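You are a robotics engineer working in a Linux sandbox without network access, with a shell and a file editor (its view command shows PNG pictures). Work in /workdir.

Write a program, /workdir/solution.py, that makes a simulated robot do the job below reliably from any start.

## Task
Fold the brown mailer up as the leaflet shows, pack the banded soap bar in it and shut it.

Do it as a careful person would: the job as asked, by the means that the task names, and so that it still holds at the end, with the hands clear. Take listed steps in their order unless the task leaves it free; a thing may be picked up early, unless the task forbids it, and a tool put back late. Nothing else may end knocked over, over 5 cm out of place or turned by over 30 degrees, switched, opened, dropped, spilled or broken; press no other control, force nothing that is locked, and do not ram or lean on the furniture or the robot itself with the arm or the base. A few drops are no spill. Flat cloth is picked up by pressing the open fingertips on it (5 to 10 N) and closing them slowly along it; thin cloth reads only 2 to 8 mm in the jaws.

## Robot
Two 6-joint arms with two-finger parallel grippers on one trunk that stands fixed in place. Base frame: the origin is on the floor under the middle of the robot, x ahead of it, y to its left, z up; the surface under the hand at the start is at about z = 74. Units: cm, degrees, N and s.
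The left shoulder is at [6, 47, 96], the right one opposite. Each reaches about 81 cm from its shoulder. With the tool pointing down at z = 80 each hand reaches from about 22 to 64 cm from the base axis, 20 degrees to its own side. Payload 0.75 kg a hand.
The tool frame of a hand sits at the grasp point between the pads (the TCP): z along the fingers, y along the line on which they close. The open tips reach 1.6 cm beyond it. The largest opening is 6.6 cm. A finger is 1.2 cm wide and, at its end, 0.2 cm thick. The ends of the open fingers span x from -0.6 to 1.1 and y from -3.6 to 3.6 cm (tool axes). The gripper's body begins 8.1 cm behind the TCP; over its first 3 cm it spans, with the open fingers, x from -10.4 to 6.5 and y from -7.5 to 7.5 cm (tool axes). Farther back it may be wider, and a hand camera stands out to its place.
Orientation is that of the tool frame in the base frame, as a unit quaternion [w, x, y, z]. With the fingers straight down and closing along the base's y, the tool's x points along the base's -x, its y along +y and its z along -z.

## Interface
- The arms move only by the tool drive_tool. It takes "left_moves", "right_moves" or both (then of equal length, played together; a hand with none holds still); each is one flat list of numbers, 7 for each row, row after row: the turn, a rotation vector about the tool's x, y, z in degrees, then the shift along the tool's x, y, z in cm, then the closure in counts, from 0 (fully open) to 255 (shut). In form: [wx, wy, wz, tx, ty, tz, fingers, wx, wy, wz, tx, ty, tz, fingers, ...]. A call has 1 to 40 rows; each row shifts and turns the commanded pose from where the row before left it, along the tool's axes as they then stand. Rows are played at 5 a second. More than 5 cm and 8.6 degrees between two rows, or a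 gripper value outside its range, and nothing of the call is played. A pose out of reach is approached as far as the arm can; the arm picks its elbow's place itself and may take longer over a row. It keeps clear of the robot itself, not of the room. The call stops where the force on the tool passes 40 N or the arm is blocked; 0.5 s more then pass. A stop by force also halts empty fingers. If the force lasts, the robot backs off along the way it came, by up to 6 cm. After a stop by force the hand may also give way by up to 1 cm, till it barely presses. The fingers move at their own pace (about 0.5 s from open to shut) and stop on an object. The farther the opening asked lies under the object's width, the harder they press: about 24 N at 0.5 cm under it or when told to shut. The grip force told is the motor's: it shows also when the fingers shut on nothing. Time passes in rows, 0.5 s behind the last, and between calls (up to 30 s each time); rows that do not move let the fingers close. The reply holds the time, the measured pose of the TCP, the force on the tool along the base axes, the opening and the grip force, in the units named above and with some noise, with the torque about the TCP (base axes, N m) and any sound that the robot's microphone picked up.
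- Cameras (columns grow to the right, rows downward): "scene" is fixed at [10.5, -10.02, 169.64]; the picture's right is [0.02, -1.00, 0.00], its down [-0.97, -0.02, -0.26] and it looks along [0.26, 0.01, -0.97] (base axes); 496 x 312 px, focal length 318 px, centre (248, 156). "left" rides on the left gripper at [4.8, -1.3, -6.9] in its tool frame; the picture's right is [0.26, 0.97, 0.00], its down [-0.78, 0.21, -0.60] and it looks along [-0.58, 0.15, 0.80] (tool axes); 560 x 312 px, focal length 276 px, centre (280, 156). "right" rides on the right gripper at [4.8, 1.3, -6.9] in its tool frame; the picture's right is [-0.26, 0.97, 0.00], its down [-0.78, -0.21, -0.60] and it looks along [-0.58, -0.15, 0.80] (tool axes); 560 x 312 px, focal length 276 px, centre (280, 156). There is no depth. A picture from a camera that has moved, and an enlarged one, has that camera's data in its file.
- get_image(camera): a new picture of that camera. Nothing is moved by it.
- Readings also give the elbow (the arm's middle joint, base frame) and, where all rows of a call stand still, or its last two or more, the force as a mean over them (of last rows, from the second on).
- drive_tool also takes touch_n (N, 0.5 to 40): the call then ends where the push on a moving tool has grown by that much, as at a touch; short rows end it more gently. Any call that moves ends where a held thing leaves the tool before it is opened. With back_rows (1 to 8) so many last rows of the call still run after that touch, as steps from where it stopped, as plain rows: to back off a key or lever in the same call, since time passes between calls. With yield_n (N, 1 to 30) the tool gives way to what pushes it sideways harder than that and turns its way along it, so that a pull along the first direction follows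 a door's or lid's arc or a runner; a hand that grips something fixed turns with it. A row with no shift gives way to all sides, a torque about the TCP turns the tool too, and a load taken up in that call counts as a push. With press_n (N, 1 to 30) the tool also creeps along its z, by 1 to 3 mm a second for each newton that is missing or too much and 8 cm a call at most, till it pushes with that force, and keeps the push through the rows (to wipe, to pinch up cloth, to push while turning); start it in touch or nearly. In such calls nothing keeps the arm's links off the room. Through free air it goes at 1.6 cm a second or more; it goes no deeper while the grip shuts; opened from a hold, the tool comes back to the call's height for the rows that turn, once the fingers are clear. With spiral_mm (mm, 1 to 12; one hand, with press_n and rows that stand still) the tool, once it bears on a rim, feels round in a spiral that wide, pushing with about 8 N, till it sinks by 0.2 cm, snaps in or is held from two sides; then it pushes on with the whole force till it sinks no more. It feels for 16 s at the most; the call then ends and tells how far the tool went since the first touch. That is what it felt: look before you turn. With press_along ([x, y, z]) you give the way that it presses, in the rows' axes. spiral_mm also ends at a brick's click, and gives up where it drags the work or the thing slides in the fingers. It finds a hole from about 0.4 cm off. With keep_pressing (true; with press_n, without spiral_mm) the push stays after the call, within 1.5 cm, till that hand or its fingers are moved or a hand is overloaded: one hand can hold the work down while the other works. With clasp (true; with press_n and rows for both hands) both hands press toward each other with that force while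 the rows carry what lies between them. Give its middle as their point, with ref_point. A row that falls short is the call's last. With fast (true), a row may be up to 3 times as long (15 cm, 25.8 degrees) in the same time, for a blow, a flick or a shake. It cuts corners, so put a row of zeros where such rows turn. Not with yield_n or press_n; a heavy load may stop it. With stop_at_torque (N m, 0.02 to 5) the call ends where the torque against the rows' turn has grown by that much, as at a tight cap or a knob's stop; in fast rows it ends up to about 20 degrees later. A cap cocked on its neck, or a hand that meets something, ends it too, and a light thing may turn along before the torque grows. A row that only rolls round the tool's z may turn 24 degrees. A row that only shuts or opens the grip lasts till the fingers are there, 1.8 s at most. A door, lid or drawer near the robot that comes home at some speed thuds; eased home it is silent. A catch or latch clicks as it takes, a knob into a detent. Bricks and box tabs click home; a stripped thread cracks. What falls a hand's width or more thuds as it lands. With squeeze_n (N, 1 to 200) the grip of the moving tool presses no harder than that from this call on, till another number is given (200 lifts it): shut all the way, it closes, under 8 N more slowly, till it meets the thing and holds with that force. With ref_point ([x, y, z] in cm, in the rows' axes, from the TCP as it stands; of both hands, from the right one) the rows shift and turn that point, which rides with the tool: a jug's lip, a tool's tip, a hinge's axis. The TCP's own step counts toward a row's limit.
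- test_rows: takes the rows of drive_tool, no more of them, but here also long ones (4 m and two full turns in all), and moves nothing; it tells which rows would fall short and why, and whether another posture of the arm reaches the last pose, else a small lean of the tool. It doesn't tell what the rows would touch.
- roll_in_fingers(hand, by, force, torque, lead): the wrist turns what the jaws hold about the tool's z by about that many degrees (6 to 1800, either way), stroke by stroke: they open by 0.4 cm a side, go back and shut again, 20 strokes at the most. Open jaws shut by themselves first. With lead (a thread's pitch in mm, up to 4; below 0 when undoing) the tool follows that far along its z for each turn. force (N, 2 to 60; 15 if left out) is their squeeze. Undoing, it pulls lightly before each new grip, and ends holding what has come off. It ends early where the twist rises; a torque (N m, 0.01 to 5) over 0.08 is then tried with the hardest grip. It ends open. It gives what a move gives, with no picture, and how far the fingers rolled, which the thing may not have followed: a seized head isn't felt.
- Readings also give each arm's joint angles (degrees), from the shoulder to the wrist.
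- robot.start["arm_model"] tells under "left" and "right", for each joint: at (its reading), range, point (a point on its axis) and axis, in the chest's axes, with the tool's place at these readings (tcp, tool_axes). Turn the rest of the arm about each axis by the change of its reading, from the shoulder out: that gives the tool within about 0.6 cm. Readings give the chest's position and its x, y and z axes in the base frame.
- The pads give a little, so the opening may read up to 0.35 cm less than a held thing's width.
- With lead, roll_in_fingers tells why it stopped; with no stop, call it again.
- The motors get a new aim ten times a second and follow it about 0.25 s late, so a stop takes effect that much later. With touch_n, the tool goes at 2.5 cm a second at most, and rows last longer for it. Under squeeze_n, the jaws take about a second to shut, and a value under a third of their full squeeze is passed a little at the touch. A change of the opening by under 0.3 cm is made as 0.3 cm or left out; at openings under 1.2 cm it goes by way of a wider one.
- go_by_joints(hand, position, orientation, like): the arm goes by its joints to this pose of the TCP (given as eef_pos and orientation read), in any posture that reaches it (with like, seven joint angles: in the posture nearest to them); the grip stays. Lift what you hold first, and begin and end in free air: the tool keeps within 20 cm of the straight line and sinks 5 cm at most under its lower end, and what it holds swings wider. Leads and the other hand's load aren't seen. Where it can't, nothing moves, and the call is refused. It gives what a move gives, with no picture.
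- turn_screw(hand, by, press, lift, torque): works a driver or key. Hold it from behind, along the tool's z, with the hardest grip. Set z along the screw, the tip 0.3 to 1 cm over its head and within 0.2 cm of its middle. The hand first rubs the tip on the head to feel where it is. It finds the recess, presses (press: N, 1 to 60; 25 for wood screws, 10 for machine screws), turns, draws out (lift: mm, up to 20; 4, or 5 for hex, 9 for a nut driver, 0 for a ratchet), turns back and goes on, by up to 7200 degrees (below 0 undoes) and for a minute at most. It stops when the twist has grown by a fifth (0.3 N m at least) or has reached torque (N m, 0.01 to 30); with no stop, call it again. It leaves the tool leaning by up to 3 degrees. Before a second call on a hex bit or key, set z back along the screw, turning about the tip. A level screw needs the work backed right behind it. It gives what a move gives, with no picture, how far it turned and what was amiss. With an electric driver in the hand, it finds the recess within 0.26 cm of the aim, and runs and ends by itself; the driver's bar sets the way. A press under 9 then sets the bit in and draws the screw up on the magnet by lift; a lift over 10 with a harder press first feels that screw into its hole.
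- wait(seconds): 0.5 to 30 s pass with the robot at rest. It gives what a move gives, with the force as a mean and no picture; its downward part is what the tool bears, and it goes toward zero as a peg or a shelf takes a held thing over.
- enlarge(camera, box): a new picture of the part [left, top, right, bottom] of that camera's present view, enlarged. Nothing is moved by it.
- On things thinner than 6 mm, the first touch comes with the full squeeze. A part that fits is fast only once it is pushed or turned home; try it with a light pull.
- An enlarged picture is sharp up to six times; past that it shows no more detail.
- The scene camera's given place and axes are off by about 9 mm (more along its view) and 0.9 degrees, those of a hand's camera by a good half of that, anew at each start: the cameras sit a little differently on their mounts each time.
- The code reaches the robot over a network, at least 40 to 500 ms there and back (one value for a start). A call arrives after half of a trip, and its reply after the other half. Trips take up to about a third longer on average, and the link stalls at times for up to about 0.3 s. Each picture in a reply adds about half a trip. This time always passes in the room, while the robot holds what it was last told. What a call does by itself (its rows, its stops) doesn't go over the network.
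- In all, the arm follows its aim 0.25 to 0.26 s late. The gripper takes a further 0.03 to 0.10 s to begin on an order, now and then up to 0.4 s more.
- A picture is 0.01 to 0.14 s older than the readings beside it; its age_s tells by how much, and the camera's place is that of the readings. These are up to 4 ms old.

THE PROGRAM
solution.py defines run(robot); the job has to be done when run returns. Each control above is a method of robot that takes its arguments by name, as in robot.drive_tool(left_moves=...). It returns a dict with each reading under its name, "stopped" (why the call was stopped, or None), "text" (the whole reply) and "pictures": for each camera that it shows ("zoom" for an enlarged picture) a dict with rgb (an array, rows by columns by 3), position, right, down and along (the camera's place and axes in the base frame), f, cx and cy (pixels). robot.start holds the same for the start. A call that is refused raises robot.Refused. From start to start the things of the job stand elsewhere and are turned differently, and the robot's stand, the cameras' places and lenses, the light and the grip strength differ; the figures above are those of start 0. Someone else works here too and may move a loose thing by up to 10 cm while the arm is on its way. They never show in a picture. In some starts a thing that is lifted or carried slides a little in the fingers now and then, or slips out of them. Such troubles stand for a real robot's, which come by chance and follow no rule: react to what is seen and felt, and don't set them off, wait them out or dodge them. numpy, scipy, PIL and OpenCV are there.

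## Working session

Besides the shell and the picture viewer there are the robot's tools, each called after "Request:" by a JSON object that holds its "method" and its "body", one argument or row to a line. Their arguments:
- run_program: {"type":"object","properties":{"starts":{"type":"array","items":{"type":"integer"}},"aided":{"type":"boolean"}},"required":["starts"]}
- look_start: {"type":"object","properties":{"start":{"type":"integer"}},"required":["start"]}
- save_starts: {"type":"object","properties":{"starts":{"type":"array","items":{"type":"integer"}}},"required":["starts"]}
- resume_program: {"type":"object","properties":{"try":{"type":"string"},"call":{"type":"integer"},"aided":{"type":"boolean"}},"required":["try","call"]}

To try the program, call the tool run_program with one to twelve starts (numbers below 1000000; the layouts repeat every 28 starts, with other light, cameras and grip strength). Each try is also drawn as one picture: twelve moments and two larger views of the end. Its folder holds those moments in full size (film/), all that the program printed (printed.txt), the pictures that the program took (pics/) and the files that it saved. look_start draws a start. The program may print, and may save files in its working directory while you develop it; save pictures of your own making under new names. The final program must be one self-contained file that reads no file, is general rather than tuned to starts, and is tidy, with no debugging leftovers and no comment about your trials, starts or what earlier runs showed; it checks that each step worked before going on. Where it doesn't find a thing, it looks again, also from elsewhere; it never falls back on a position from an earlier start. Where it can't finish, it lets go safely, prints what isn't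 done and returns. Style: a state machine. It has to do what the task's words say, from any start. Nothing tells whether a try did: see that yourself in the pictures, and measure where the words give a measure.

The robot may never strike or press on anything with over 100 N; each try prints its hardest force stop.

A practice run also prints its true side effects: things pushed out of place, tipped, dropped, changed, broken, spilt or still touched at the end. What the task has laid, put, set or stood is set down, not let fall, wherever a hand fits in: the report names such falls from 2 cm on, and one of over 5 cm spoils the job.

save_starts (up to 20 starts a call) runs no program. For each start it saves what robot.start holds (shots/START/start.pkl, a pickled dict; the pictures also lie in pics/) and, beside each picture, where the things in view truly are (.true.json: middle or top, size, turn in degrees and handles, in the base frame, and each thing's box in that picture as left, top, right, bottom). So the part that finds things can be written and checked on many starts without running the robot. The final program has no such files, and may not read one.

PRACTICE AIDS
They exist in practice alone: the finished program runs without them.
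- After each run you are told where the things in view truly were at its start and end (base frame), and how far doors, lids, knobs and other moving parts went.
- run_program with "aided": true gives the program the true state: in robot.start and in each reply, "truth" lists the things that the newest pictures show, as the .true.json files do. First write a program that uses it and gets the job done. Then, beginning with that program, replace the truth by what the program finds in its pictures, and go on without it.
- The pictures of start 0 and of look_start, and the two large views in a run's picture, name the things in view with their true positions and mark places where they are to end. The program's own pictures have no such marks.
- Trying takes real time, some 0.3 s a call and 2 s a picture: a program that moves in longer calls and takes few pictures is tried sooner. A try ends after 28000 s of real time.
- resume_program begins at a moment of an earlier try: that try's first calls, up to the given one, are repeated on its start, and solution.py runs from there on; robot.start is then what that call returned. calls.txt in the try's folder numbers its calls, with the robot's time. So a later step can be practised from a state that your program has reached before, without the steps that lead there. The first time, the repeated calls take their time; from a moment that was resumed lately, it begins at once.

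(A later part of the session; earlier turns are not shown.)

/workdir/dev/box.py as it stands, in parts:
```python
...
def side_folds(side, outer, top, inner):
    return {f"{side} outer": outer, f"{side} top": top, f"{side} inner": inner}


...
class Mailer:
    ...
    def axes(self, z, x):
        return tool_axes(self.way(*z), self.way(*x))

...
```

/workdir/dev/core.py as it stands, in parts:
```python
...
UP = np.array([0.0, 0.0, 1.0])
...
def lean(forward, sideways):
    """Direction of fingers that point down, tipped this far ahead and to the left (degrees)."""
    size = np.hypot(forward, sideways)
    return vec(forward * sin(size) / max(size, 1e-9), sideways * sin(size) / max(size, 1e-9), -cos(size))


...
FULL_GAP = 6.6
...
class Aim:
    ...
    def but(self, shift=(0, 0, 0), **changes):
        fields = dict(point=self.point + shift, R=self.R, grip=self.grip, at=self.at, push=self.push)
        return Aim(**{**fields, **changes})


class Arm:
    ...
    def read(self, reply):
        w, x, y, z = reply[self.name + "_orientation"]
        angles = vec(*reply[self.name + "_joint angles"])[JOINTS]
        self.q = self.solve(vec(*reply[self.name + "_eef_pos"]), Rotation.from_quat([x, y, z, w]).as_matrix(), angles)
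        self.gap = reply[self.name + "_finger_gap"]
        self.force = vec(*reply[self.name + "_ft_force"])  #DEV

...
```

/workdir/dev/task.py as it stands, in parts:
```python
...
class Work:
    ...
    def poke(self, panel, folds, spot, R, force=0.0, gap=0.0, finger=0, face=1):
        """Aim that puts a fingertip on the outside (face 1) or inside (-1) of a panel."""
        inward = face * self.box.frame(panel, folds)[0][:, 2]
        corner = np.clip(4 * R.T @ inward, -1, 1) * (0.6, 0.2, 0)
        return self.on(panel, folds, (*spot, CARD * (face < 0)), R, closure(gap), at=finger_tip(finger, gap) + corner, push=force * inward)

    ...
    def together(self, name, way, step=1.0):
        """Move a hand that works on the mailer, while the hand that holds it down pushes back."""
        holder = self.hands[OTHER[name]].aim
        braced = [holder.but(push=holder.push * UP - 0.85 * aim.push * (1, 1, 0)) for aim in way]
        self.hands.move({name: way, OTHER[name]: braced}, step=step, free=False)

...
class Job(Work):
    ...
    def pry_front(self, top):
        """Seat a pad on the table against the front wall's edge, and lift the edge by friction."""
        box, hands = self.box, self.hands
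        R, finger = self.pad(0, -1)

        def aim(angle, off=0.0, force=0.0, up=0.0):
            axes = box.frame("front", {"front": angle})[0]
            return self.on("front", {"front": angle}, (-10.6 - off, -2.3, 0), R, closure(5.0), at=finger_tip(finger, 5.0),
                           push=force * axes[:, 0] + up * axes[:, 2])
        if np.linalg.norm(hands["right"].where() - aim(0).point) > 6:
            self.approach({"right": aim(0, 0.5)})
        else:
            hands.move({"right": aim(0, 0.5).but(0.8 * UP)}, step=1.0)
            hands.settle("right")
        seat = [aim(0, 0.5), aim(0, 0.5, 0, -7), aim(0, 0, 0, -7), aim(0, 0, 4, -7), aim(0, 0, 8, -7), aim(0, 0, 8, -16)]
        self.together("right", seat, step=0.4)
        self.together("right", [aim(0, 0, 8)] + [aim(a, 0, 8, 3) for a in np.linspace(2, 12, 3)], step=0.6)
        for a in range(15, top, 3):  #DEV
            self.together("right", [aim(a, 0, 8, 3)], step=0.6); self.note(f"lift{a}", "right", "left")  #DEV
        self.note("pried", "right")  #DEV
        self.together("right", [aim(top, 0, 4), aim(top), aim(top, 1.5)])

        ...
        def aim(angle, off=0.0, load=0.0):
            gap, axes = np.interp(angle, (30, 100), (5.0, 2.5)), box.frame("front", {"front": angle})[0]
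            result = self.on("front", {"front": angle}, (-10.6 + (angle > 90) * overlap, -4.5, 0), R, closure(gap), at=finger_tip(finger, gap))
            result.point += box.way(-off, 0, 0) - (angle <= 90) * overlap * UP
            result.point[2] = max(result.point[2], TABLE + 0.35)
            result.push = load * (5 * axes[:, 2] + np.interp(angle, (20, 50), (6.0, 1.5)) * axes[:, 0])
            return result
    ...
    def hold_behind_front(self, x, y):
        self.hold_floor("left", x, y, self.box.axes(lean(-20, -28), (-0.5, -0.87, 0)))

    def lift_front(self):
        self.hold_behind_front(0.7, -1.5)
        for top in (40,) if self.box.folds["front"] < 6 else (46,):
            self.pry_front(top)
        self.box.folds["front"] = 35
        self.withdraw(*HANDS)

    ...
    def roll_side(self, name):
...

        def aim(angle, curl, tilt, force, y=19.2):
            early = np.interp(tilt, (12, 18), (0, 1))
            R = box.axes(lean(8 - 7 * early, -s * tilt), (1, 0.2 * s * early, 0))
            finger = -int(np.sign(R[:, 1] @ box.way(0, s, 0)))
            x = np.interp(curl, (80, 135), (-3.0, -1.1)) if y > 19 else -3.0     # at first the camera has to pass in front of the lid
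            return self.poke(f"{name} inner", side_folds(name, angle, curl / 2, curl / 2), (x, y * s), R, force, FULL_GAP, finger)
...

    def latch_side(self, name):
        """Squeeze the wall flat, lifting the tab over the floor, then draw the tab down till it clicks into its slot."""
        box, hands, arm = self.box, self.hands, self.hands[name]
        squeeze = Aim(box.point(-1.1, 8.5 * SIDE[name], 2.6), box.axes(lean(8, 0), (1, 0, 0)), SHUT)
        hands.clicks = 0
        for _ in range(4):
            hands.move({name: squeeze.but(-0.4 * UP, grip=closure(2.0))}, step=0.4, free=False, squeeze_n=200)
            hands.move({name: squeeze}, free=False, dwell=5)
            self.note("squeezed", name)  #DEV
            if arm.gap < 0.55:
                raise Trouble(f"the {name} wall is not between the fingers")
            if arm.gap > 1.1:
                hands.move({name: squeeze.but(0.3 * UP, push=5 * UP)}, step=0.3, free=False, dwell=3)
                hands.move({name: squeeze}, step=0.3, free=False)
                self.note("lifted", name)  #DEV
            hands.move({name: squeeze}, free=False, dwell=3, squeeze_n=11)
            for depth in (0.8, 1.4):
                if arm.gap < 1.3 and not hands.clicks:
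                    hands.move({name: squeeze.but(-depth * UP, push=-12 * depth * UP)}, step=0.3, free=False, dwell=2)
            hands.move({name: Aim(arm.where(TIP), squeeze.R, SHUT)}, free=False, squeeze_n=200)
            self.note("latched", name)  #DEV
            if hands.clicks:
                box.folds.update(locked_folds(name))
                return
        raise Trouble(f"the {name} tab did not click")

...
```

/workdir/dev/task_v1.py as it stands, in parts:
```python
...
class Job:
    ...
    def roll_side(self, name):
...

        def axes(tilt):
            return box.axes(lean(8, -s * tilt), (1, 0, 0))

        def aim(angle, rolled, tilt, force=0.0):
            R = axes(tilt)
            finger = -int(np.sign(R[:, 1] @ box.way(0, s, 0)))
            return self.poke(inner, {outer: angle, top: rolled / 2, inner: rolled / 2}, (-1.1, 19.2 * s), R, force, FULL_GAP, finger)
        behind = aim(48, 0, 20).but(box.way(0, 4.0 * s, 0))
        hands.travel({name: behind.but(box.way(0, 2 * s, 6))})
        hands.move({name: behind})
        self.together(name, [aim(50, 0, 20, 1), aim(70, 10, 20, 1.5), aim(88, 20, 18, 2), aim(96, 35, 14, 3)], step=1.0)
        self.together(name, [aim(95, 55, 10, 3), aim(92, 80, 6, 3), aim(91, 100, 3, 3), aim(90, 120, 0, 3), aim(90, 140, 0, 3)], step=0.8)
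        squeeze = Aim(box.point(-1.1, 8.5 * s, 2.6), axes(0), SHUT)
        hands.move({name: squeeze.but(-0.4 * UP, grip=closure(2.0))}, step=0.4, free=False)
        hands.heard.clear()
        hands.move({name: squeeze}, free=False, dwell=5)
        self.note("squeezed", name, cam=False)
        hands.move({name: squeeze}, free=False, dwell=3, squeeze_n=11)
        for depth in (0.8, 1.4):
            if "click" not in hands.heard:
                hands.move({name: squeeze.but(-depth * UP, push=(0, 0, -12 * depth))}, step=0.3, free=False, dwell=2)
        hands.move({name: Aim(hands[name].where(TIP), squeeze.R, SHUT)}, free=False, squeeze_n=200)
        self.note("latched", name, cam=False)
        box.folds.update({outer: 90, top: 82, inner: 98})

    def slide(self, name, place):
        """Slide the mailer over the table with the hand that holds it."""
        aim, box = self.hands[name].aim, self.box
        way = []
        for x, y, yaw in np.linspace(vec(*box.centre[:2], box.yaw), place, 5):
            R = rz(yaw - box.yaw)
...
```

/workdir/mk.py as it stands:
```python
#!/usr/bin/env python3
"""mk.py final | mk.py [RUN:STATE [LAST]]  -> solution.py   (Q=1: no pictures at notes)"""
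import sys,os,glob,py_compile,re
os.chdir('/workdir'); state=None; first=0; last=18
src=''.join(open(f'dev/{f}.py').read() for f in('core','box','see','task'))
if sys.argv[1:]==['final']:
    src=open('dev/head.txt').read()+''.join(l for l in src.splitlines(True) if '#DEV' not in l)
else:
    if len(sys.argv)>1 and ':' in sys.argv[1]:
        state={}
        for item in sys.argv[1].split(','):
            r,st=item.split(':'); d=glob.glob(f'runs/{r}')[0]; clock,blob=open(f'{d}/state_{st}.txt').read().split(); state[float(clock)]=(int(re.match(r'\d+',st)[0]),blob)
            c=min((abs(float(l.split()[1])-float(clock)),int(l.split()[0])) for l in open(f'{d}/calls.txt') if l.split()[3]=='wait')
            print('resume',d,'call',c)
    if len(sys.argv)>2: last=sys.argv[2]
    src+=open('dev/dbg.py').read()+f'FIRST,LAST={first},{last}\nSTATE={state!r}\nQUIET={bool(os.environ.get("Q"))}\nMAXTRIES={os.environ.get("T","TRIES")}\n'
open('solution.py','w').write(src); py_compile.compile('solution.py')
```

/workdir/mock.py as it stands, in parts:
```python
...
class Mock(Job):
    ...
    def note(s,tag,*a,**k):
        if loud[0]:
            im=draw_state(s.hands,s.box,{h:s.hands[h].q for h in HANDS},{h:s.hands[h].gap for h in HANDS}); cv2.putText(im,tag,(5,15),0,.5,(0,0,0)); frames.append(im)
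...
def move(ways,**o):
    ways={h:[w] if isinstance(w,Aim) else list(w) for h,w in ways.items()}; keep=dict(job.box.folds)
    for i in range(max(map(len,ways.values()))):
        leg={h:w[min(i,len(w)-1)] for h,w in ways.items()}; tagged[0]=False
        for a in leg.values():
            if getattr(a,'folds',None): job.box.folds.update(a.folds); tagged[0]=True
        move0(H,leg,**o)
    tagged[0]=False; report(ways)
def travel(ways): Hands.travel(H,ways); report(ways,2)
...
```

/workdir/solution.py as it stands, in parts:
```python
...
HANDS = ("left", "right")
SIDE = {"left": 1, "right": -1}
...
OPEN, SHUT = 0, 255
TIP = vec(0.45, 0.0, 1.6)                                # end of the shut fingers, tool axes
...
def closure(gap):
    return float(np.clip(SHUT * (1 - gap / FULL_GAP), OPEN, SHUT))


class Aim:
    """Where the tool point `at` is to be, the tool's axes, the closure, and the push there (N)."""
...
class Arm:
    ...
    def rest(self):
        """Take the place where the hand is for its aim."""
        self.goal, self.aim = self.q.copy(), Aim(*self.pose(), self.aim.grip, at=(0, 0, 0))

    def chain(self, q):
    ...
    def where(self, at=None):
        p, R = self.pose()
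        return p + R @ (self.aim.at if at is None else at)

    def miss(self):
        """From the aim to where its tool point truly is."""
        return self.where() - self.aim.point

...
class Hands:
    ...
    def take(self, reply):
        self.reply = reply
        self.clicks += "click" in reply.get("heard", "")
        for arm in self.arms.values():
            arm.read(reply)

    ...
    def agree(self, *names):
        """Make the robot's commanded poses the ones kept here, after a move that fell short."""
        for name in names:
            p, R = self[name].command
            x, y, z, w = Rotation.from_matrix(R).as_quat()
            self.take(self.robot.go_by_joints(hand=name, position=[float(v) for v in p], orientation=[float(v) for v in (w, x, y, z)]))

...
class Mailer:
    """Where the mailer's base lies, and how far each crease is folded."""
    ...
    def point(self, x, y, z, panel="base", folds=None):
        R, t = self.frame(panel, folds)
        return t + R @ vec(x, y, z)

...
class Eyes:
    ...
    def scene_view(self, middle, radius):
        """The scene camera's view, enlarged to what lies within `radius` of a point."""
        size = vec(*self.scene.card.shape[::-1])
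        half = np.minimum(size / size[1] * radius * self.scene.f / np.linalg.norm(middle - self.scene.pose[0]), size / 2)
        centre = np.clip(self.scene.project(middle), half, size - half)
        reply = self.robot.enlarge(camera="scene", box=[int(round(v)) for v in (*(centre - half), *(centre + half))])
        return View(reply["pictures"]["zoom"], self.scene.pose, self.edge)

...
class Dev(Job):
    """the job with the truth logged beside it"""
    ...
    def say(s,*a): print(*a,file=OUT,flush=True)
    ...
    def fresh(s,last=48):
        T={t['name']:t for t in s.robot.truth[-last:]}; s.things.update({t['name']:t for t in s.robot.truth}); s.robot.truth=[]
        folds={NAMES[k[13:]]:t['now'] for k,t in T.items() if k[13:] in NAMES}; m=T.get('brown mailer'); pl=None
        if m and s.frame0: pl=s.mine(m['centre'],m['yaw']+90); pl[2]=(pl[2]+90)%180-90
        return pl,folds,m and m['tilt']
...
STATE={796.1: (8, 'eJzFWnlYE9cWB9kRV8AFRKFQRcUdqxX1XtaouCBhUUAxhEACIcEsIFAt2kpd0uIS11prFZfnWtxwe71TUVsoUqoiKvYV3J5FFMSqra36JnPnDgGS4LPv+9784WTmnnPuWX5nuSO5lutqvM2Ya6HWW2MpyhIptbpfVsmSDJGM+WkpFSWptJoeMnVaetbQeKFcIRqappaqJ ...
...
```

```bash
cd /workdir; cut -c1-170 runs/092_start1/out.txt | sed -n '5,26p'
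```

```text
  .35 left it l miss [ 0.   0.1 -0.2] F [-2  1 -2] gap 0.0 | [-0.1 -0.   1.8]  back=88 front=88 Lbe=82 Lfe=87 Lo=41 Lw=10 lid=6 Rbe=70 Rfe=89
  .36 rolled l miss [ 0.3  0.7 -0.4] F [1 0 0] gap 6.6 | [-0.  -0.1  1.8]  back=88 front=88 Lbe=85 Lfe=88 Li=72 Lo=52 Lt=29 Lw=10 lid=6 Rbe=70 Rfe=89
2.0 gap 4.15 grip 26.8 miss [0.52 0.83 0.19] F [-2.  5.  7.] [60.3, 22.4, 69.4] 87.4 87.9 0 0
full gap 4.15 grip 26.9 miss [0.57 0.37 0.06] F [ 6. -7.  2.] [65.6, 16.2, 69.4] 87.3 87.9 0 0
S200 gap 4.15 grip 27.4 miss [-0.02  0.    0.01] F [0. 0. 1.] [65.5, 16.0, 69.4] 87.3 87.9 0 0
  down10 gap 4.12 grip 26.7 miss [0.53 0.6  0.18] F [-2.  8. 13.] [62.9, 18.6, 69.6] 87.3 87.9 0 0
  down20 gap 2.26 grip 25.7 miss [ 0.26  1.03 -0.53] F [ 4.  1. 12.] [66.8, 16.7, 43.0] 86.8 87.8 0 0
S16 gap 2.26 grip 16.3 miss [-0.02 -0.02  0.07] F [-3.  5.  4.] [65.9, 16.1, 42.8] 86.8 87.7 0 1
  down10 gap 2.26 grip 16.3 miss [0.42 0.49 0.44] F [-6. 13. 15.] [71.8, 10.6, 42.8] 86.7 87.9 0 0
  down20 gap 2.33 grip 17.6 miss [0.5  0.48 0.6 ] F [-0.  6. 28.] [71.4, 10.4, 43.7] 86.7 87.7 0 0
S11 gap 2.29 grip 10.7 miss [-0.11  0.49 -0.19] F [-3.  2.  2.] [66.2, 16.4, 43.4] 86.7 87.8 0 0
  down10 gap 2.36 grip 12.1 miss [0.6  0.32 0.54] F [-1.  8. 16.] [72.7, 10.0, 42.9] 86.6 87.8 0 0
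  down20 gap 2.45 grip 12.5 miss [0.52 0.58 0.51] F [ 1.  5. 25.] [69.1, 12.8, 45.9] 86.6 87.8 0 0
S7 gap 2.51 grip 8.1 miss [-0.12  0.41 -0.24] F [-2.  3.  0.] [64.0, 18.8, 45.9] 86.6 88.0 0 0
  down10 gap 2.79 grip 8.4 miss [0.67 0.52 0.27] F [-2.  8. 11.] [67.6, 16.1, 48.7] 86.5 87.8 0 0
  down20 gap 3.19 grip 7.9 miss [ 0.37  1.13 -0.48] F [ 6. -0. 12.] [58.1, 27.0, 55.1] 86.5 87.9 0 0
S4 gap 3.22 grip 4.0 miss [ 0.17 -0.03  0.  ] F [ 3. -6.  0.] [56.7, 26.6, 55.9] 86.5 88.2 0 0
  down10 gap 3.25 grip 5.2 miss [0.59 0.94 0.25] F [-2. 10. 16.] [59.0, 26.1, 56.5] 86.4 88.0 0 0
  down20 gap 3.25 grip 5.3 miss [0.62 0.89 0.42] F [-5. 14. 27.] [58.7, 25.8, 56.9] 86.4 88.1 0 0
END Lost('experiment') TES[index]) else (index,tries+1)
                               ~~~~~~~^^^^^^^^^^^^^^^^^^^
  File "solution.py", line 1637, in attempt
```

```bash
cd /workdir; python3 - <<'E'
s=open('dev/task.py').read()
old=s[s.index('        def aim(angle, curl, tilt, force, y=19.2):'):s.index('    def latch_side(self')]
new='''        def axes(tilt):
            early = np.interp(tilt, (12, 18), (0, 1))
            R = box.axes(lean(8 - 7 * early, -s * tilt), (1, 0.2 * s * early, 0))
            return R, int(np.sign(R[:, 1] @ box.way(0, s, 0)))

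        def inner(angle, curl, tilt, force, y=19.2):
            (R, finger), x = axes(tilt), np.interp(curl, (80, 135), (-3.0, -1.1))    # at first the camera has to pass in front of the lid
            return self.poke(f"{name} inner", side_folds(name, angle, curl / 2, curl / 2), (x, y * s), R, force, FULL_GAP, -finger)

        def outer(angle, x, y, tilt, gap):
            R, finger = axes(tilt)
            return self.poke(f"{name} outer", {f"{name} outer": angle}, (x, y * s), R, 2, gap, finger)
        raised, curled = min(box.folds[f"{name} outer"], 65), box.folds[f"{name} top"] + box.folds[f"{name} inner"]
        if curled < 75:
            y = np.interp(curled, (35, 60), (19.2, 17.6))
            way = [inner(raised, curled, 20, 1, y), inner((raised + 88) / 2, curled + 5, 20, 1.5, y), inner(88, curled + 15, 18, 2, y)]
            later = (96, 35, 14), (95, 55, 10), (92, 80, 6), (91, 100, 3), (90, 120, 0), (90, 140, 0)
            way += [inner(angle, curl, tilt, 3) for angle, curl, tilt in later if curl > curled + 15]
        else:                                                                        # it was rolled before, and has sprung open
            way = [outer(angle, -3.0, 13.9, 22, FULL_GAP) for angle in np.linspace(raised, 91, 4)]
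            way += [outer(91, -3.0, 13.9, 22, 4.4), outer(91, -2.0, 13.0, 0, 4.2), outer(90, -1.1, 11.4, 0, 3.0)]
        behind = way[0].but(box.way(0, 3.0 * s, 0) + 0.5 * UP, push=(0, 0, 0))
        hands.travel({name: behind.but(box.way(0, 2 * s, 6))})
        hands.move({name: behind})
        for w in way[:-1] * int(curled > 45):  #DEV
            self.together(name, [w], step=0.8); self.note("roll", name); way = way[-1:]  #DEV
        self.together(name, way, step=0.8)
        self.note("rolled", name)  #DEV

'''
s=s.replace(old,new)
old=s[s.index('        self.together("right", [aim(0, 0, 8)] + [aim(a, 0, 8, 3) for a in np.linspace(2, 12, 3)]'):s.index('        self.note("pried", "right")')]
new='''        self.together("right", [aim(0, 0, 12)] + [aim(a, 0, np.interp(a, (25, 42), (12, 7)), 4.5) for a in np.linspace(2, top, 6)], step=0.6)
'''
s=s.replace(old,new).replace("for top in (40,) if","for top in (20, 40, 46) if")
s=s.replace("aim(0, 0, 8, -7), aim(0, 0, 8, -16)]","aim(0, 0, 8, -7), aim(0, 0, 8, -16), aim(0, 0, 12, -16)]")
s=s.replace("self.hold_behind_front(0.7, -1.5)","self.hold_behind_front(1.8, -2.2)")
open('dev/task.py','w').write(s)
E
for d in "0 0 0" "1 -1.6 4" "1 -1.6 -4" "-1 1.6 4"; do ./mock.py "range(1,2)" $d | cut -c1-200; done; FOLDS='{7:{"back":82,"lid":6,"front":79,"left outer":45,"left top":50,"left inner":50}}' ./mock.py "range(8,9)" | grep -v latch;  FOLDS='{9:{"right outer":45,"right top":50,"right inner":50}}' ./mock.py "range(10,11)" | grep -v latch; grep -n enlarge runs/090_start1/calls.txt | tail -16 | head -8; grep -n "^\[34" runs/090_start1/out.txt
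```

```text
1 lift the front wall
rows 228
1 lift the front wall
rows 229
1 lift the front wall
rows 225
1 lift the front wall
  approach:57<pry_front:275 r  r.rail/beam=1.1
  together:86<pry_front:280 rl  r.rail/beam=0.9
  pry_front:277<lift_front:313 r  r.rail/beam=1.0
  together:86<pry_front:280 rl  r.rail/beam=0.9
  pry_front:277<lift_front:313 r  r.rail/beam=1.0
  together:86<pry_front:280 rl  r.rail/beam=0.9
rows 230
8 roll the left wall in
  right_back_wall:422<fold_side:526 l  l.finger+1/left wing=0.2
  right_back_wall:425<fold_side:526 l  l.finger-1/tuck=0.1 l.finger-1/left wing=0.1
  together:86<roll_side:492 lr  l.finger-1/left top=0.1
  together:86<roll_side:492 lr  l.finger-1/left front ear=0.1
  together:86<roll_side:492 lr  l.finger-1/left front ear=0.1
  together:86<roll_side:492 lr  l.rail/r.cam=0.9
  slide:148<fold_side:531 l  l.cam/left wing=0.0 l.motor/left wing=0.1 l.finger-1/left back ear=0.1 l.finger-1/left inner=0.2 l.cam/lid=0.5 l.rail/left wing=0.6
  let_go:70<fold_side:532 l  l.finger-1/left inner=0.2
rows 1364
10 roll the right wall in
  together:86<roll_side:492 rl  r.finger+1/right top=0.1 r.cam/right wing=1.0
  together:86<roll_side:492 rl  r.cam/right wing=0.8
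  together:86<roll_side:492 rl  r.finger+1/right front ear=0.1 r.cam/right wing=0.8
  together:86<roll_side:492 rl  r.finger+1/right front ear=0.1 r.cam/right wing=1.1
  together:86<roll_side:492 rl  l.cam/r.rail=0.9
  together:86<roll_side:493 rl  r.cam/lid=1.0 r.cam/right wing=1.0
  withdraw:66<let_go:71 l  l.finger-1/left top=0.2 l.finger-1/left inner=0.2
  let_go:70<fold_side:532 r  r.finger+1/right inner=0.2 r.cam/right wing=1.0 r.cam/lid=1.2
  withdraw:66<let_go:71 r  r.cam/right wing=1.1
rows 1623
415:415 838.4 s enlarge
423:423 855.8 s enlarge
427:427 866.2 s enlarge
429:429 868.5 s enlarge
431:431 870.8 s enlarge
433:433 873.2 s enlarge
436:436 877.7 s enlarge
441:441 885.2 s enlarge
3:[34] look 825s [35.2  1.1 10.3] fit 0.92 back=81 front=80 Lbe=85 Lfe=66 Li=68 Lo=40 Lt=38 lid=6 Rbe=79 Rfe=100 | off [ 0.1 -0.  -0.7]  Lfe-22 Lbe+7 Lw-10 Rfe+11
```

```bash
cd /workdir; T=1 ./mk.py 085_start1:8a -1 >/dev/null; cat >> solution.py <<'E'
def run(robot):
    index,blob=list(STATE.values())[0]; self=Dev(robot,blob); hands=self.hands; hands.take(self.robot.wait(seconds=0.5))
    box=self.box=Mailer(35.2,1.1,10.3,self.box.folds); name='left'; arm=hands[name]
    for h,g in(('left',OPEN),('right',SHUT)):
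        a=hands[h]; a.aim.grip=g; a.rest(); a.command=a.chain(a.q)[:2]
    hands.agree(*HANDS)
    hands.move({'right':hands['right'].aim.but(push=(0,0,-14))},free=False)
    squeeze = Aim(box.point(-1.1, 8.5 * SIDE[name], 2.6), box.axes(lean(8, 0), (1, 0, 0)), SHUT)
    def log(tag):
        self.eyes.scene_view(box.point(3,0,4),15); pl,f,t=self.fresh(16)
        self.say(tag,'gap',arm.gap,'grip',hands.reply[name+'_gripper_force'],'miss',arm.miss().round(2),'F',arm.force.round(0),[f.get(k) for k in side_folds(name,0,0,0)],f.get('back'),f.get('front'),hands.clicks,t)
    hands.move({name: squeeze.but(-0.4 * UP, grip=closure(2.0))}, step=0.4, free=False, squeeze_n=200); log('2.0')
    hands.move({name: squeeze}, free=False, dwell=5); log('full')
    for S in (200,16,11,7,4):
        hands.move({name: Aim(arm.where(TIP)+0*UP, squeeze.R, SHUT)}, free=False, dwell=4, squeeze_n=S); log(f'S{S}')
        z=arm.where(TIP)[2]-squeeze.point[2]
        for d,F in ((0.2,10),(0.3,22)):
            hands.move({name: squeeze.but((z-d) * UP, push=-F * UP)}, step=0.3, free=False, dwell=2); log(f'  down{F}')
        if hands.clicks: break
E
```

```text
(no output)
```

Request:
{"method": "resume_program", "body": {
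  "try": "090_start1",
  "call": 433,
  "aided": true
}}

```text
start 1: the program crashed; ended at 889 s after 13 calls; force stops 1, the hardest at 40 N; side effects: order box front is still touched; order box left side is still touched; order box left inner is still touched; picture: runs/093_start1/film.png
truly, at the start (base frame, cm): brown mailer middle [34.5, -7.9, 74.1], turned -114.0 degrees; banded soap bar middle [37.9, -27.6, 75.5], turned -24.0 degrees; brown mailer inside top [34.9, -8.1, 74.3], turned -114.0 degrees; guest soap middle [38.8, -37.0, 76.7], turned -88.0 degrees; guest soap middle [44.8, -37.0, 76.7], turned -93.0 degrees; brown mailer front wall middle [27.3, -4.8, 74.1], turned to 0.0 degrees (shut 90.0, open 0.0); brown mailer left front ear middle [31.7, 5.0, 74.1], turned to -0.0 degrees (shut 90.0, open 0.0); guest soap middle [32.8, -37.0, 76.7], turned -92.0 degrees; brown mailer left outer wall middle [39.1, 2.7, 74.1], turned to -0.0 degrees (shut 90.0, open 0.0); brown mailer left wall top middle [40.4, 5.5, 74.1], turned to -0.0 degrees (shut 90.0, open 0.0); guest soap middle [26.8, -37.0, 76.7], turned -87.0 degrees; washcloth middle [34.1, -57.7, 76.0], its own corners [[35.4, -57.5, 74.5], [42.8, -65.9, 74.5], [22.0, -57.0, 74.5], [34.5, -43.8, 74.6]], 40% lying open; brown mailer left inner wall middle [41.6, 8.3, 74.1], turned to -0.0 degrees (shut 90.0, open 0.0); brown mailer right front ear middle [23.1, -14.7, 74.1], turned to -0.0 degrees (shut 90.0, open 0.0); brown mailer back wall middle [41.7, -11.1, 74.1], turned to -0.0 degrees (shut 90.0, open 0.0); brown mailer left back ear middle [45.9, -1.2, 74.1], turned to 0.0 degrees (shut 90.0, open 0.0)
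truly, at the end (base frame, cm): brown mailer middle [35.1, 1.2, 74.1], turned -78.0 degrees; banded soap bar middle [38.1, -27.6, 75.5], turned -24.0 degrees; brown mailer inside top [35.5, 1.3, 74.3], turned -78.0 degrees; brown mailer left front ear middle [30.4, 8.9, 76.9], turned to 89.9 degrees (shut 90.0, open 0.0); brown mailer left outer wall middle [33.3, 9.8, 76.9], turned to 90.4 degrees (shut 90.0, open 0.0); brown mailer left inner wall middle [33.4, 9.2, 77.3], turned to 118.7 degrees (shut 90.0, open 0.0); brown mailer left wall top middle [33.3, 9.5, 79.8], turned to 60.9 degrees (shut 90.0, open 0.0); brown mailer front wall middle [30.0, 0.1, 76.9], turned to 87.5 degrees (shut 90.0, open 0.0); brown mailer left back ear middle [36.3, 10.2, 76.8], turned to 89.9 degrees (shut 90.0, open 0.0); brown mailer right front ear middle [34.0, -7.8, 76.9], turned to 88.6 degrees (shut 90.0, open 0.0); brown mailer right outer wall middle [37.6, -10.1, 74.2], turned to 0.7 degrees (shut 90.0, open 0.0); brown mailer right back ear middle [40.2, -7.1, 76.8], turned to 70.5 degrees (shut 90.0, open 0.0); brown mailer left lid wing middle [37.6, 11.6, 84.7], turned to 9.6 degrees (shut 90.0, open 0.0); brown mailer back wall middle [40.3, 2.3, 76.9], turned to 88.0 degrees (shut 90.0, open 0.0); brown mailer right wall top middle [38.3, -13.1, 74.2], turned to 1.1 degrees (shut 90.0, open 0.0); brown mailer lid middle [40.0, 2.3, 84.6], turned to 6.6 degrees (shut 90.0, open 0.0)
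truly, parts that move: brown mailer front wall turns from 90 (shut) to 0 (open) degrees: 0 at the start, 0 to 89.6 on the way, 87.5 at the end; brown mailer left front ear turns from 90 (shut) to 0 (open) degrees: -0 at the start, -0 to 133.5 on the way, 89.9 at the end; brown mailer left outer wall turns from 90 (shut) to 0 (open) degrees: -0 at the start, -0 to 91 on the way, 90.4 at the end; brown mailer left wall top turns from 90 (shut) to 0 (open) degrees: -0 at the start, -0 to 60.9 on the way, 60.9 at the end; brown mailer left inner wall turns from 90 (shut) to 0 (open) degrees: -0 at the start, -0 to 121.6 on the way, 118.7 at the end; brown mailer right front ear turns from 90 (shut) to 0 (open) degrees: -0 at the start, -0 to 88.7 on the way, 88.6 at the end; brown mailer back wall turns from 90 (shut) to 0 (open) degrees: -0 at the start, -0 to 88.6 on the way, 88 at the end; brown mailer left back ear turns from 90 (shut) to 0 (open) degrees: 0 at the start, 0 to 103.8 on the way, 89.9 at the end
Traceback (most recent call last):
  File "solution.py", line 1760, in run
    hands.move({name: squeeze.but((z-d) * UP, push=-F * UP)}, step=0.3, free=False, dwell=2); log(f'  down{F}')
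    ~~~~~~~~~~^^^^^^^^^^^^^^^^^^^^^^^^^^^^^^^^^^^^^^^^^^^^^^^^^^^^^^^^^^^^^^^^^^^^^^^^^^^^^^
  File "solution.py", line 357, in move
    self._follow(*self._trace(ways, step), free, dwell, **options)
    ~~~~~~~~~~~~^^^^^^^^^^^^^^^^^^^^^^^^^^^^^^^^^^^^^^^^^^^^^^^^^^
  File "solution.py", line 345, in _follow
    self._play(commands, **options)
    ~~~~~~~~~~^^^^^^^^^^^^^^^^^^^^^
  File "solution.py", line 321, in _play
    raise Trouble(self.reply["stopped"] or "a pose was out of reach")
<run_path>.Trouble: stopped in row 4 (left hand): the force on the tool passed its limit at 40 N (the readings are from after the stop); the commanded pose is now the measured one
```

```bash
cd /workdir; cut -c1-170 runs/093_start1/out.txt | head -22
```

```text
2.0 gap 2.05 grip 1.2 miss [-0.29  0.17 -0.72] F [-3.  2. -2.] [90.4, 54.2, 121.6] 87.9 87.4 0 0
full gap 0.81 grip 27.0 miss [-0.51  0.   -0.9 ] F [ 1. -7.  0.] [90.5, 58.3, 121.2] 87.9 87.5 0 1
S200 gap 0.81 grip 27.6 miss [ 0.02 -0.05 -0.23] F [-4.  6. -1.] [90.5, 59.5, 120.1] 88.0 87.5 0 0
  down10 gap 0.81 grip 26.9 miss [-0.43 -0.1   0.18] F [-5.  4. 22.] [90.4, 60.2, 119.3] 88.0 87.5 0 0
   !! 889.0 {'stopped': 'stopped in row 4 (left hand): the force on the tool passed its limit at 40 N (the readings are from after the stop); the commanded pose is now th
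```

```bash
cd /workdir; python3 - <<'E'
s=open('solution.py').read()
i=s.rindex("    for S in (200,16,11,7,4):")
s=s[:i]+'''    try:
      for S,tilt in ((12,3),(12,6),(12,9),(18,6),(18,10)):
        R=box.axes(lean(8,tilt),(1,0,0))
        hands.move({name: squeeze.but(0.4*UP,R=R)}, step=0.3, free=False, dwell=3, squeeze_n=S); log(f'S{S} t{tilt}')
        for d in (0.2,0.8):
            hands.move({name: squeeze.but(-d * UP, R=R,push=-(6+8*d) * UP)}, step=0.3, free=False, dwell=2); log(f'  down{d}')
        if hands.clicks: break
    except Trouble as t: self.say(t)
'''
open('solution.py','w').write(s)
E
```

```text
(no output)
```

Request:
{"method": "resume_program", "body": {
  "try": "090_start1",
  "call": 433,
  "aided": true
}}

```text
start 1: the program ran to its end; ended at 917 s after 38 calls; force stops 0; side effects: order box front is still touched; order box left side is still touched; order box left inner is still touched; picture: runs/094_start1/film.png
truly, at the start (base frame, cm): brown mailer middle [34.5, -7.9, 74.1], turned -114.0 degrees; banded soap bar middle [37.9, -27.6, 75.5], turned -24.0 degrees; brown mailer inside top [34.9, -8.1, 74.3], turned -114.0 degrees; guest soap middle [38.8, -37.0, 76.7], turned -88.0 degrees; guest soap middle [44.8, -37.0, 76.7], turned -93.0 degrees; brown mailer front wall middle [27.3, -4.8, 74.1], turned to 0.0 degrees (shut 90.0, open 0.0); brown mailer left front ear middle [31.7, 5.0, 74.1], turned to -0.0 degrees (shut 90.0, open 0.0); guest soap middle [32.8, -37.0, 76.7], turned -92.0 degrees; brown mailer left outer wall middle [39.1, 2.7, 74.1], turned to -0.0 degrees (shut 90.0, open 0.0); brown mailer left wall top middle [40.4, 5.5, 74.1], turned to -0.0 degrees (shut 90.0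, open 0.0); guest soap middle [26.8, -37.0, 76.7], turned -87.0 degrees; washcloth middle [34.1, -57.7, 76.0], its own corners [[35.4, -57.5, 74.5], [42.8, -65.9, 74.5], [22.0, -57.0, 74.5], [34.5, -43.8, 74.6]], 40% lying open; brown mailer left inner wall middle [41.6, 8.3, 74.1], turned to -0.0 degrees (shut 90.0, open 0.0); brown mailer right front ear middle [23.1, -14.7, 74.1], turned to -0.0 degrees (shut 90.0, open 0.0); brown mailer back wall middle [41.7, -11.1, 74.1], turned to -0.0 degrees (shut 90.0, open 0.0); brown mailer left back ear middle [45.9, -1.2, 74.1], turned to 0.0 degrees (shut 90.0, open 0.0)
truly, at the end (base frame, cm): brown mailer middle [35.1, 1.1, 74.1], turned -78.0 degrees; banded soap bar middle [38.1, -27.6, 75.5], turned -24.0 degrees; brown mailer inside top [35.5, 1.2, 74.3], turned -78.0 degrees; brown mailer left outer wall middle [33.3, 9.7, 76.9], turned to 90.4 degrees (shut 90.0, open 0.0); brown mailer left inner wall middle [33.4, 9.1, 77.3], turned to 117.4 degrees (shut 90.0, open 0.0); brown mailer left wall top middle [33.3, 9.4, 79.8], turned to 62.3 degrees (shut 90.0, open 0.0); brown mailer front wall middle [30.0, 0.0, 76.9], turned to 87.9 degrees (shut 90.0, open 0.0); brown mailer left back ear middle [36.3, 10.0, 76.8], turned to 89.9 degrees (shut 90.0, open 0.0); brown mailer right front ear middle [34.0, -7.9, 76.8], turned to 88.6 degrees (shut 90.0, open 0.0); brown mailer right outer wall middle [37.6, -10.2, 74.2], turned to 1.0 degrees (shut 90.0, open 0.0); brown mailer right back ear middle [40.2, -7.2, 76.8], turned to 70.5 degrees (shut 90.0, open 0.0); brown mailer left lid wing middle [37.6, 11.5, 84.7], turned to 9.6 degrees (shut 90.0, open 0.0); brown mailer back wall middle [40.3, 2.2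, 76.9], turned to 88.0 degrees (shut 90.0, open 0.0); brown mailer right wall top middle [38.3, -13.2, 74.3], turned to 1.1 degrees (shut 90.0, open 0.0); brown mailer lid middle [40.0, 2.2, 84.6], turned to 6.6 degrees (shut 90.0, open 0.0); brown mailer right lid wing middle [42.0, -7.3, 84.7], turned to 0.0 degrees (shut 90.0, open 0.0)
truly, parts that move: brown mailer front wall turns from 90 (shut) to 0 (open) degrees: 0 at the start, 0 to 89.5 on the way, 87.9 at the end; brown mailer left front ear turns from 90 (shut) to 0 (open) degrees: -0 at the start, -0 to 130.2 on the way, 90 at the end; brown mailer left outer wall turns from 90 (shut) to 0 (open) degrees: -0 at the start, -0 to 91 on the way, 90.4 at the end; brown mailer left wall top turns from 90 (shut) to 0 (open) degrees: -0 at the start, -0 to 62.3 on the way, 62.3 at the end; brown mailer left inner wall turns from 90 (shut) to 0 (open) degrees: -0 at the start, -0 to 121.1 on the way, 117.4 at the end; brown mailer right front ear turns from 90 (shut) to 0 (open) degrees: -0 at the start, -0 to 88.6 on the way, 88.6 at the end; brown mailer back wall turns from 90 (shut) to 0 (open) degrees: -0 at the start, -0 to 88 on the way, 88 at the end; brown mailer left back ear turns from 90 (shut) to 0 (open) degrees: 0 at the start, 0 to 90 on the way, 89.9 at the end
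```

```bash
cd /workdir; cut -c1-170 runs/094_start1/out.txt | head -22
```

```text
2.0 gap 2.01 grip 1.1 miss [-0.32  0.17 -0.6 ] F [-4.  3.  0.] [90.4, 55.2, 121.0] 87.9 87.3 0 0
full gap 0.81 grip 27.0 miss [-0.51 -0.   -0.81] F [ 1. -7.  0.] [90.5, 58.4, 121.1] 87.9 87.4 0 1
S12 t3 gap 0.87 grip 12.9 miss [-0.44  0.02 -0.98] F [-0. -2. -6.] [90.5, 59.7, 119.8] 88.0 87.5 0 2
  down0.2 gap 0.87 grip 12.5 miss [-0.51 -0.05 -0.82] F [-2.  1.  4.] [90.4, 60.3, 119.2] 88.0 87.5 0 0
  down0.8 gap 0.87 grip 12.6 miss [-0.48 -0.03 -0.41] F [ 0. -3. 12.] [90.4, 61.0, 118.6] 88.0 87.5 0 0
S12 t6 gap 0.93 grip 12.9 miss [-0.43  0.05 -1.1 ] F [-3.  2. -8.] [90.4, 60.9, 118.7] 88.0 87.5 0 2
  down0.2 gap 0.96 grip 11.5 miss [-0.62  0.01 -1.02] F [ 4. -9.  0.] [90.4, 61.3, 118.3] 88.0 87.5 0 0
  down0.8 gap 0.96 grip 11.6 miss [-0.63  0.02 -0.6 ] F [-2.  4. 12.] [90.4, 61.8, 117.8] 88.0 87.5 0 0
S12 t9 gap 0.96 grip 11.6 miss [-0.34  0.07 -1.03] F [-1.  0. -5.] [90.4, 60.9, 118.7] 87.9 87.6 0 3
  down0.2 gap 1.08 grip 11.1 miss [-0.53  0.03 -1.18] F [ 4. -8. -0.] [90.4, 61.3, 118.3] 87.9 87.6 0 0
  down0.8 gap 1.08 grip 10.5 miss [-0.48 -0.01 -0.79] F [-5.  9.  7.] [90.4, 61.5, 118.1] 88.0 87.6 0 0
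S18 t6 gap 0.9 grip 15.5 miss [-0.63  0.1  -1.24] F [  1.  -6. -10.] [90.4, 60.2, 119.3] 87.9 87.7 0 2
  down0.2 gap 0.93 grip 16.1 miss [-0.7   0.08 -1.04] F [-5.  7. -2.] [90.4, 61.0, 118.7] 87.9 87.7 0 1
  down0.8 gap 0.93 grip 16.8 miss [-0.69  0.01 -0.78] F [-5.  7.  4.] [90.4, 61.3, 118.3] 87.9 87.7 0 0
S18 t10 gap 0.96 grip 17.3 miss [-0.3   0.1  -0.93] F [-0. -2. -6.] [90.4, 61.0, 118.6] 87.9 87.8 0 3
  down0.2 gap 1.05 grip 16.9 miss [-0.42  0.03 -0.9 ] F [-7. 12.  1.] [90.5, 61.9, 117.7] 88.0 87.9 0 2
  down0.8 gap 1.15 grip 16.2 miss [-0.43 -0.04 -0.82] F [0. 2. 5.] [90.4, 62.3, 117.4] 88.0 87.9 0 0
```

```bash
cd /workdir; sed -i 's/R=box.axes(lean(8,tilt),(1,0,0))/R=box.axes(lean(8,-tilt),(1,0,0))/' solution.py
```

```text
(no output)
```

Request:
{"method": "resume_program", "body": {
  "try": "090_start1",
  "call": 433,
  "aided": true
}}

```text
start 1: the program ran to its end; ended at 917 s after 38 calls; force stops 0; side effects: order box front is still touched; order box left side is still touched; order box left inner is still touched; picture: runs/095_start1/film.png
truly, at the start (base frame, cm): brown mailer middle [34.5, -7.9, 74.1], turned -114.0 degrees; banded soap bar middle [37.9, -27.6, 75.5], turned -24.0 degrees; brown mailer inside top [34.9, -8.1, 74.3], turned -114.0 degrees; guest soap middle [38.8, -37.0, 76.7], turned -88.0 degrees; guest soap middle [44.8, -37.0, 76.7], turned -93.0 degrees; brown mailer front wall middle [27.3, -4.8, 74.1], turned to 0.0 degrees (shut 90.0, open 0.0); brown mailer left front ear middle [31.7, 5.0, 74.1], turned to -0.0 degrees (shut 90.0, open 0.0); guest soap middle [32.8, -37.0, 76.7], turned -92.0 degrees; brown mailer left outer wall middle [39.1, 2.7, 74.1], turned to -0.0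 degrees (shut 90.0, open 0.0); brown mailer left wall top middle [40.4, 5.5, 74.1], turned to -0.0 degrees (shut 90.0, open 0.0); guest soap middle [26.8, -37.0, 76.7], turned -87.0 degrees; washcloth middle [34.1, -57.7, 76.0], its own corners [[35.4, -57.5, 74.5], [42.8, -65.9, 74.5], [22.0, -57.0, 74.5], [34.5, -43.8, 74.6]], 40% lying open; brown mailer left inner wall middle [41.6, 8.3, 74.1], turned to -0.0 degrees (shut 90.0, open 0.0); brown mailer right front ear middle [23.1, -14.7, 74.1], turned to -0.0 degrees (shut 90.0, open 0.0); brown mailer back wall middle [41.7, -11.1, 74.1], turned to -0.0 degrees (shut 90.0, open 0.0); brown mailer left back ear middle [45.9, -1.2, 74.1], turned to 0.0 degrees (shut 90.0, open 0.0)
truly, at the end (base frame, cm): brown mailer middle [34.5, 1.6, 74.1], turned -78.0 degrees; banded soap bar middle [38.1, -27.6, 75.5], turned -24.0 degrees; brown mailer inside top [34.9, 1.7, 74.3], turned -78.0 degrees; brown mailer left front ear middle [29.8, 9.3, 76.9], turned to 89.8 degrees (shut 90.0, open 0.0); brown mailer left outer wall middle [32.7, 10.2, 76.9], turned to 90.4 degrees (shut 90.0, open 0.0); brown mailer left inner wall middle [32.8, 9.5, 77.3], turned to 119.9 degrees (shut 90.0, open 0.0); brown mailer left wall top middle [32.7, 9.9, 79.8], turned to 58.1 degrees (shut 90.0, open 0.0); brown mailer front wall middle [29.4, 0.5, 76.9], turned to 87.6 degrees (shut 90.0, open 0.0); brown mailer left back ear middle [35.7, 10.5, 76.8], turned to 89.8 degrees (shut 90.0, open 0.0); brown mailer right front ear middle [33.4, -7.4, 76.9], turned to 88.6 degrees (shut 90.0, open 0.0); brown mailer right outer wall middle [37.0, -9.8, 74.2], turned to 0.9 degrees (shut 90.0, open 0.0); brown mailer right back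 ear middle [39.5, -6.8, 76.8], turned to 70.5 degrees (shut 90.0, open 0.0); brown mailer left lid wing middle [37.0, 12.0, 84.7], turned to 9.6 degrees (shut 90.0, open 0.0); brown mailer back wall middle [39.7, 2.7, 76.9], turned to 87.9 degrees (shut 90.0, open 0.0); brown mailer right wall top middle [37.6, -12.8, 74.3], turned to 1.1 degrees (shut 90.0, open 0.0); brown mailer lid middle [39.4, 2.6, 84.6], turned to 6.6 degrees (shut 90.0, open 0.0)
truly, parts that move: brown mailer front wall turns from 90 (shut) to 0 (open) degrees: 0 at the start, 0 to 89.5 on the way, 87.6 at the end; brown mailer left front ear turns from 90 (shut) to 0 (open) degrees: -0 at the start, -0 to 130.2 on the way, 89.8 at the end; brown mailer left outer wall turns from 90 (shut) to 0 (open) degrees: -0 at the start, -0 to 91 on the way, 90.4 at the end; brown mailer left wall top turns from 90 (shut) to 0 (open) degrees: -0 at the start, -0 to 61.1 on the way, 58.1 at the end; brown mailer left inner wall turns from 90 (shut) to 0 (open) degrees: -0 at the start, -0 to 121.1 on the way, 119.9 at the end; brown mailer right front ear turns from 90 (shut) to 0 (open) degrees: -0 at the start, -0 to 88.6 on the way, 88.6 at the end; brown mailer back wall turns from 90 (shut) to 0 (open) degrees: -0 at the start, -0 to 88 on the way, 87.9 at the end; brown mailer left back ear turns from 90 (shut) to 0 (open) degrees: 0 at the start, 0 to 89.9 on the way, 89.8 at the end
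```

```bash
cd /workdir; cut -c1-170 runs/095_start1/out.txt | head -22
```

```text
2.0 gap 2.01 grip 1.1 miss [-0.32  0.17 -0.6 ] F [-4.  3.  0.] [90.4, 55.2, 121.0] 87.9 87.3 0 0
full gap 0.81 grip 27.0 miss [-0.51 -0.   -0.81] F [ 1. -7.  0.] [90.5, 58.4, 121.1] 87.9 87.4 0 1
S12 t3 gap 0.9 grip 13.2 miss [-0.67 -0.01 -1.29] F [ 1. -6. -4.] [90.5, 59.3, 120.2] 87.9 87.4 0 0
  down0.2 gap 0.9 grip 12.6 miss [-0.68 -0.04 -0.81] F [-5.  4.  1.] [90.4, 60.2, 119.3] 88.0 87.4 0 0
  down0.8 gap 0.87 grip 12.7 miss [-0.64 -0.03 -0.4 ] F [-2. -1. 12.] [90.4, 61.0, 118.5] 88.0 87.4 0 0
S12 t6 gap 0.93 grip 13.3 miss [-0.67  0.   -1.43] F [  5. -14.  -6.] [90.4, 60.1, 119.4] 87.9 87.4 0 1
  down0.2 gap 0.93 grip 13.5 miss [-0.73 -0.   -0.99] F [ 3. -8.  1.] [90.4, 60.5, 119.1] 87.9 87.5 0 0
  down0.8 gap 0.93 grip 13.7 miss [-0.72 -0.01 -0.42] F [-5.  7. 11.] [90.4, 61.1, 118.5] 87.9 87.5 0 0
S12 t9 gap 1.05 grip 13.8 miss [-0.79  0.06 -1.56] F [  4. -12.  -8.] [90.4, 58.8, 119.7] 87.9 87.5 0 0
  down0.2 gap 1.05 grip 14.0 miss [-0.74  0.05 -1.01] F [-0. -3.  2.] [90.4, 59.0, 119.6] 87.9 87.5 0 0
  down0.8 gap 1.08 grip 11.9 miss [-0.69  0.03 -0.68] F [-4.  3.  8.] [90.3, 60.5, 118.0] 87.9 87.5 0 0
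S18 t6 gap 0.99 grip 15.2 miss [-0.77  0.27 -1.2 ] F [ 0. -6. -3.] [90.4, 60.6, 118.9] 87.9 87.5 0 2
  down0.2 gap 0.93 grip 15.0 miss [-0.94  0.2  -1.21] F [-4.  3.  0.] [90.4, 60.9, 118.7] 87.9 87.6 0 0
  down0.8 gap 0.93 grip 15.9 miss [-0.88  0.15 -0.67] F [-5.  4. 11.] [90.4, 61.1, 118.5] 87.9 87.6 0 0
S18 t10 gap 1.12 grip 18.9 miss [-1.01  0.19 -1.81] F [ 2. -7. -9.] [90.4, 57.4, 120.4] 87.9 87.6 0 0
  down0.2 gap 1.08 grip 17.1 miss [-0.96  0.19 -1.25] F [-2. -1. -0.] [90.4, 57.5, 120.4] 87.9 87.6 0 0
  down0.8 gap 1.08 grip 18.0 miss [-0.94  0.16 -0.67] F [-1. -1. 11.] [90.4, 58.1, 119.9] 87.9 87.6 0 0
```

```bash
cd /workdir; python3 - <<'E'
s=open('solution.py').read()
i=s.rindex("    try:\n      for S,tilt")
s=s[:i]+'''    try:
      for S,tilt in ((8,0),(12,0),(16,0),(12,6),(12,-6)):
        R=box.axes(lean(8,tilt),(1,0,0))
        hands.move({name: Aim(arm.where(TIP),R,closure(1.6))}, free=False, dwell=2, squeeze_n=200)
        hands.move({name: squeeze.but(2.0*UP,R=R,grip=closure(1.6))}, step=0.5, free=False, dwell=1)
        hands.move({name: squeeze.but(2.0*UP,R=R)}, free=False, dwell=4); log('full')
        hands.move({name: squeeze.but(2.0*UP,R=R)}, free=False, dwell=3, squeeze_n=S); log(f'S{S} t{tilt}')
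        for d in (1.0,0.0):
            hands.move({name: squeeze.but(d * UP, R=R,push=-S * UP)}, step=0.2, free=False, dwell=2); log(f'  down{d}')
            if hands.clicks: break
        if hands.clicks: break
    except Trouble as t: self.say(t)
'''
open('solution.py','w').write(s)
E
```

```text
(no output)
```

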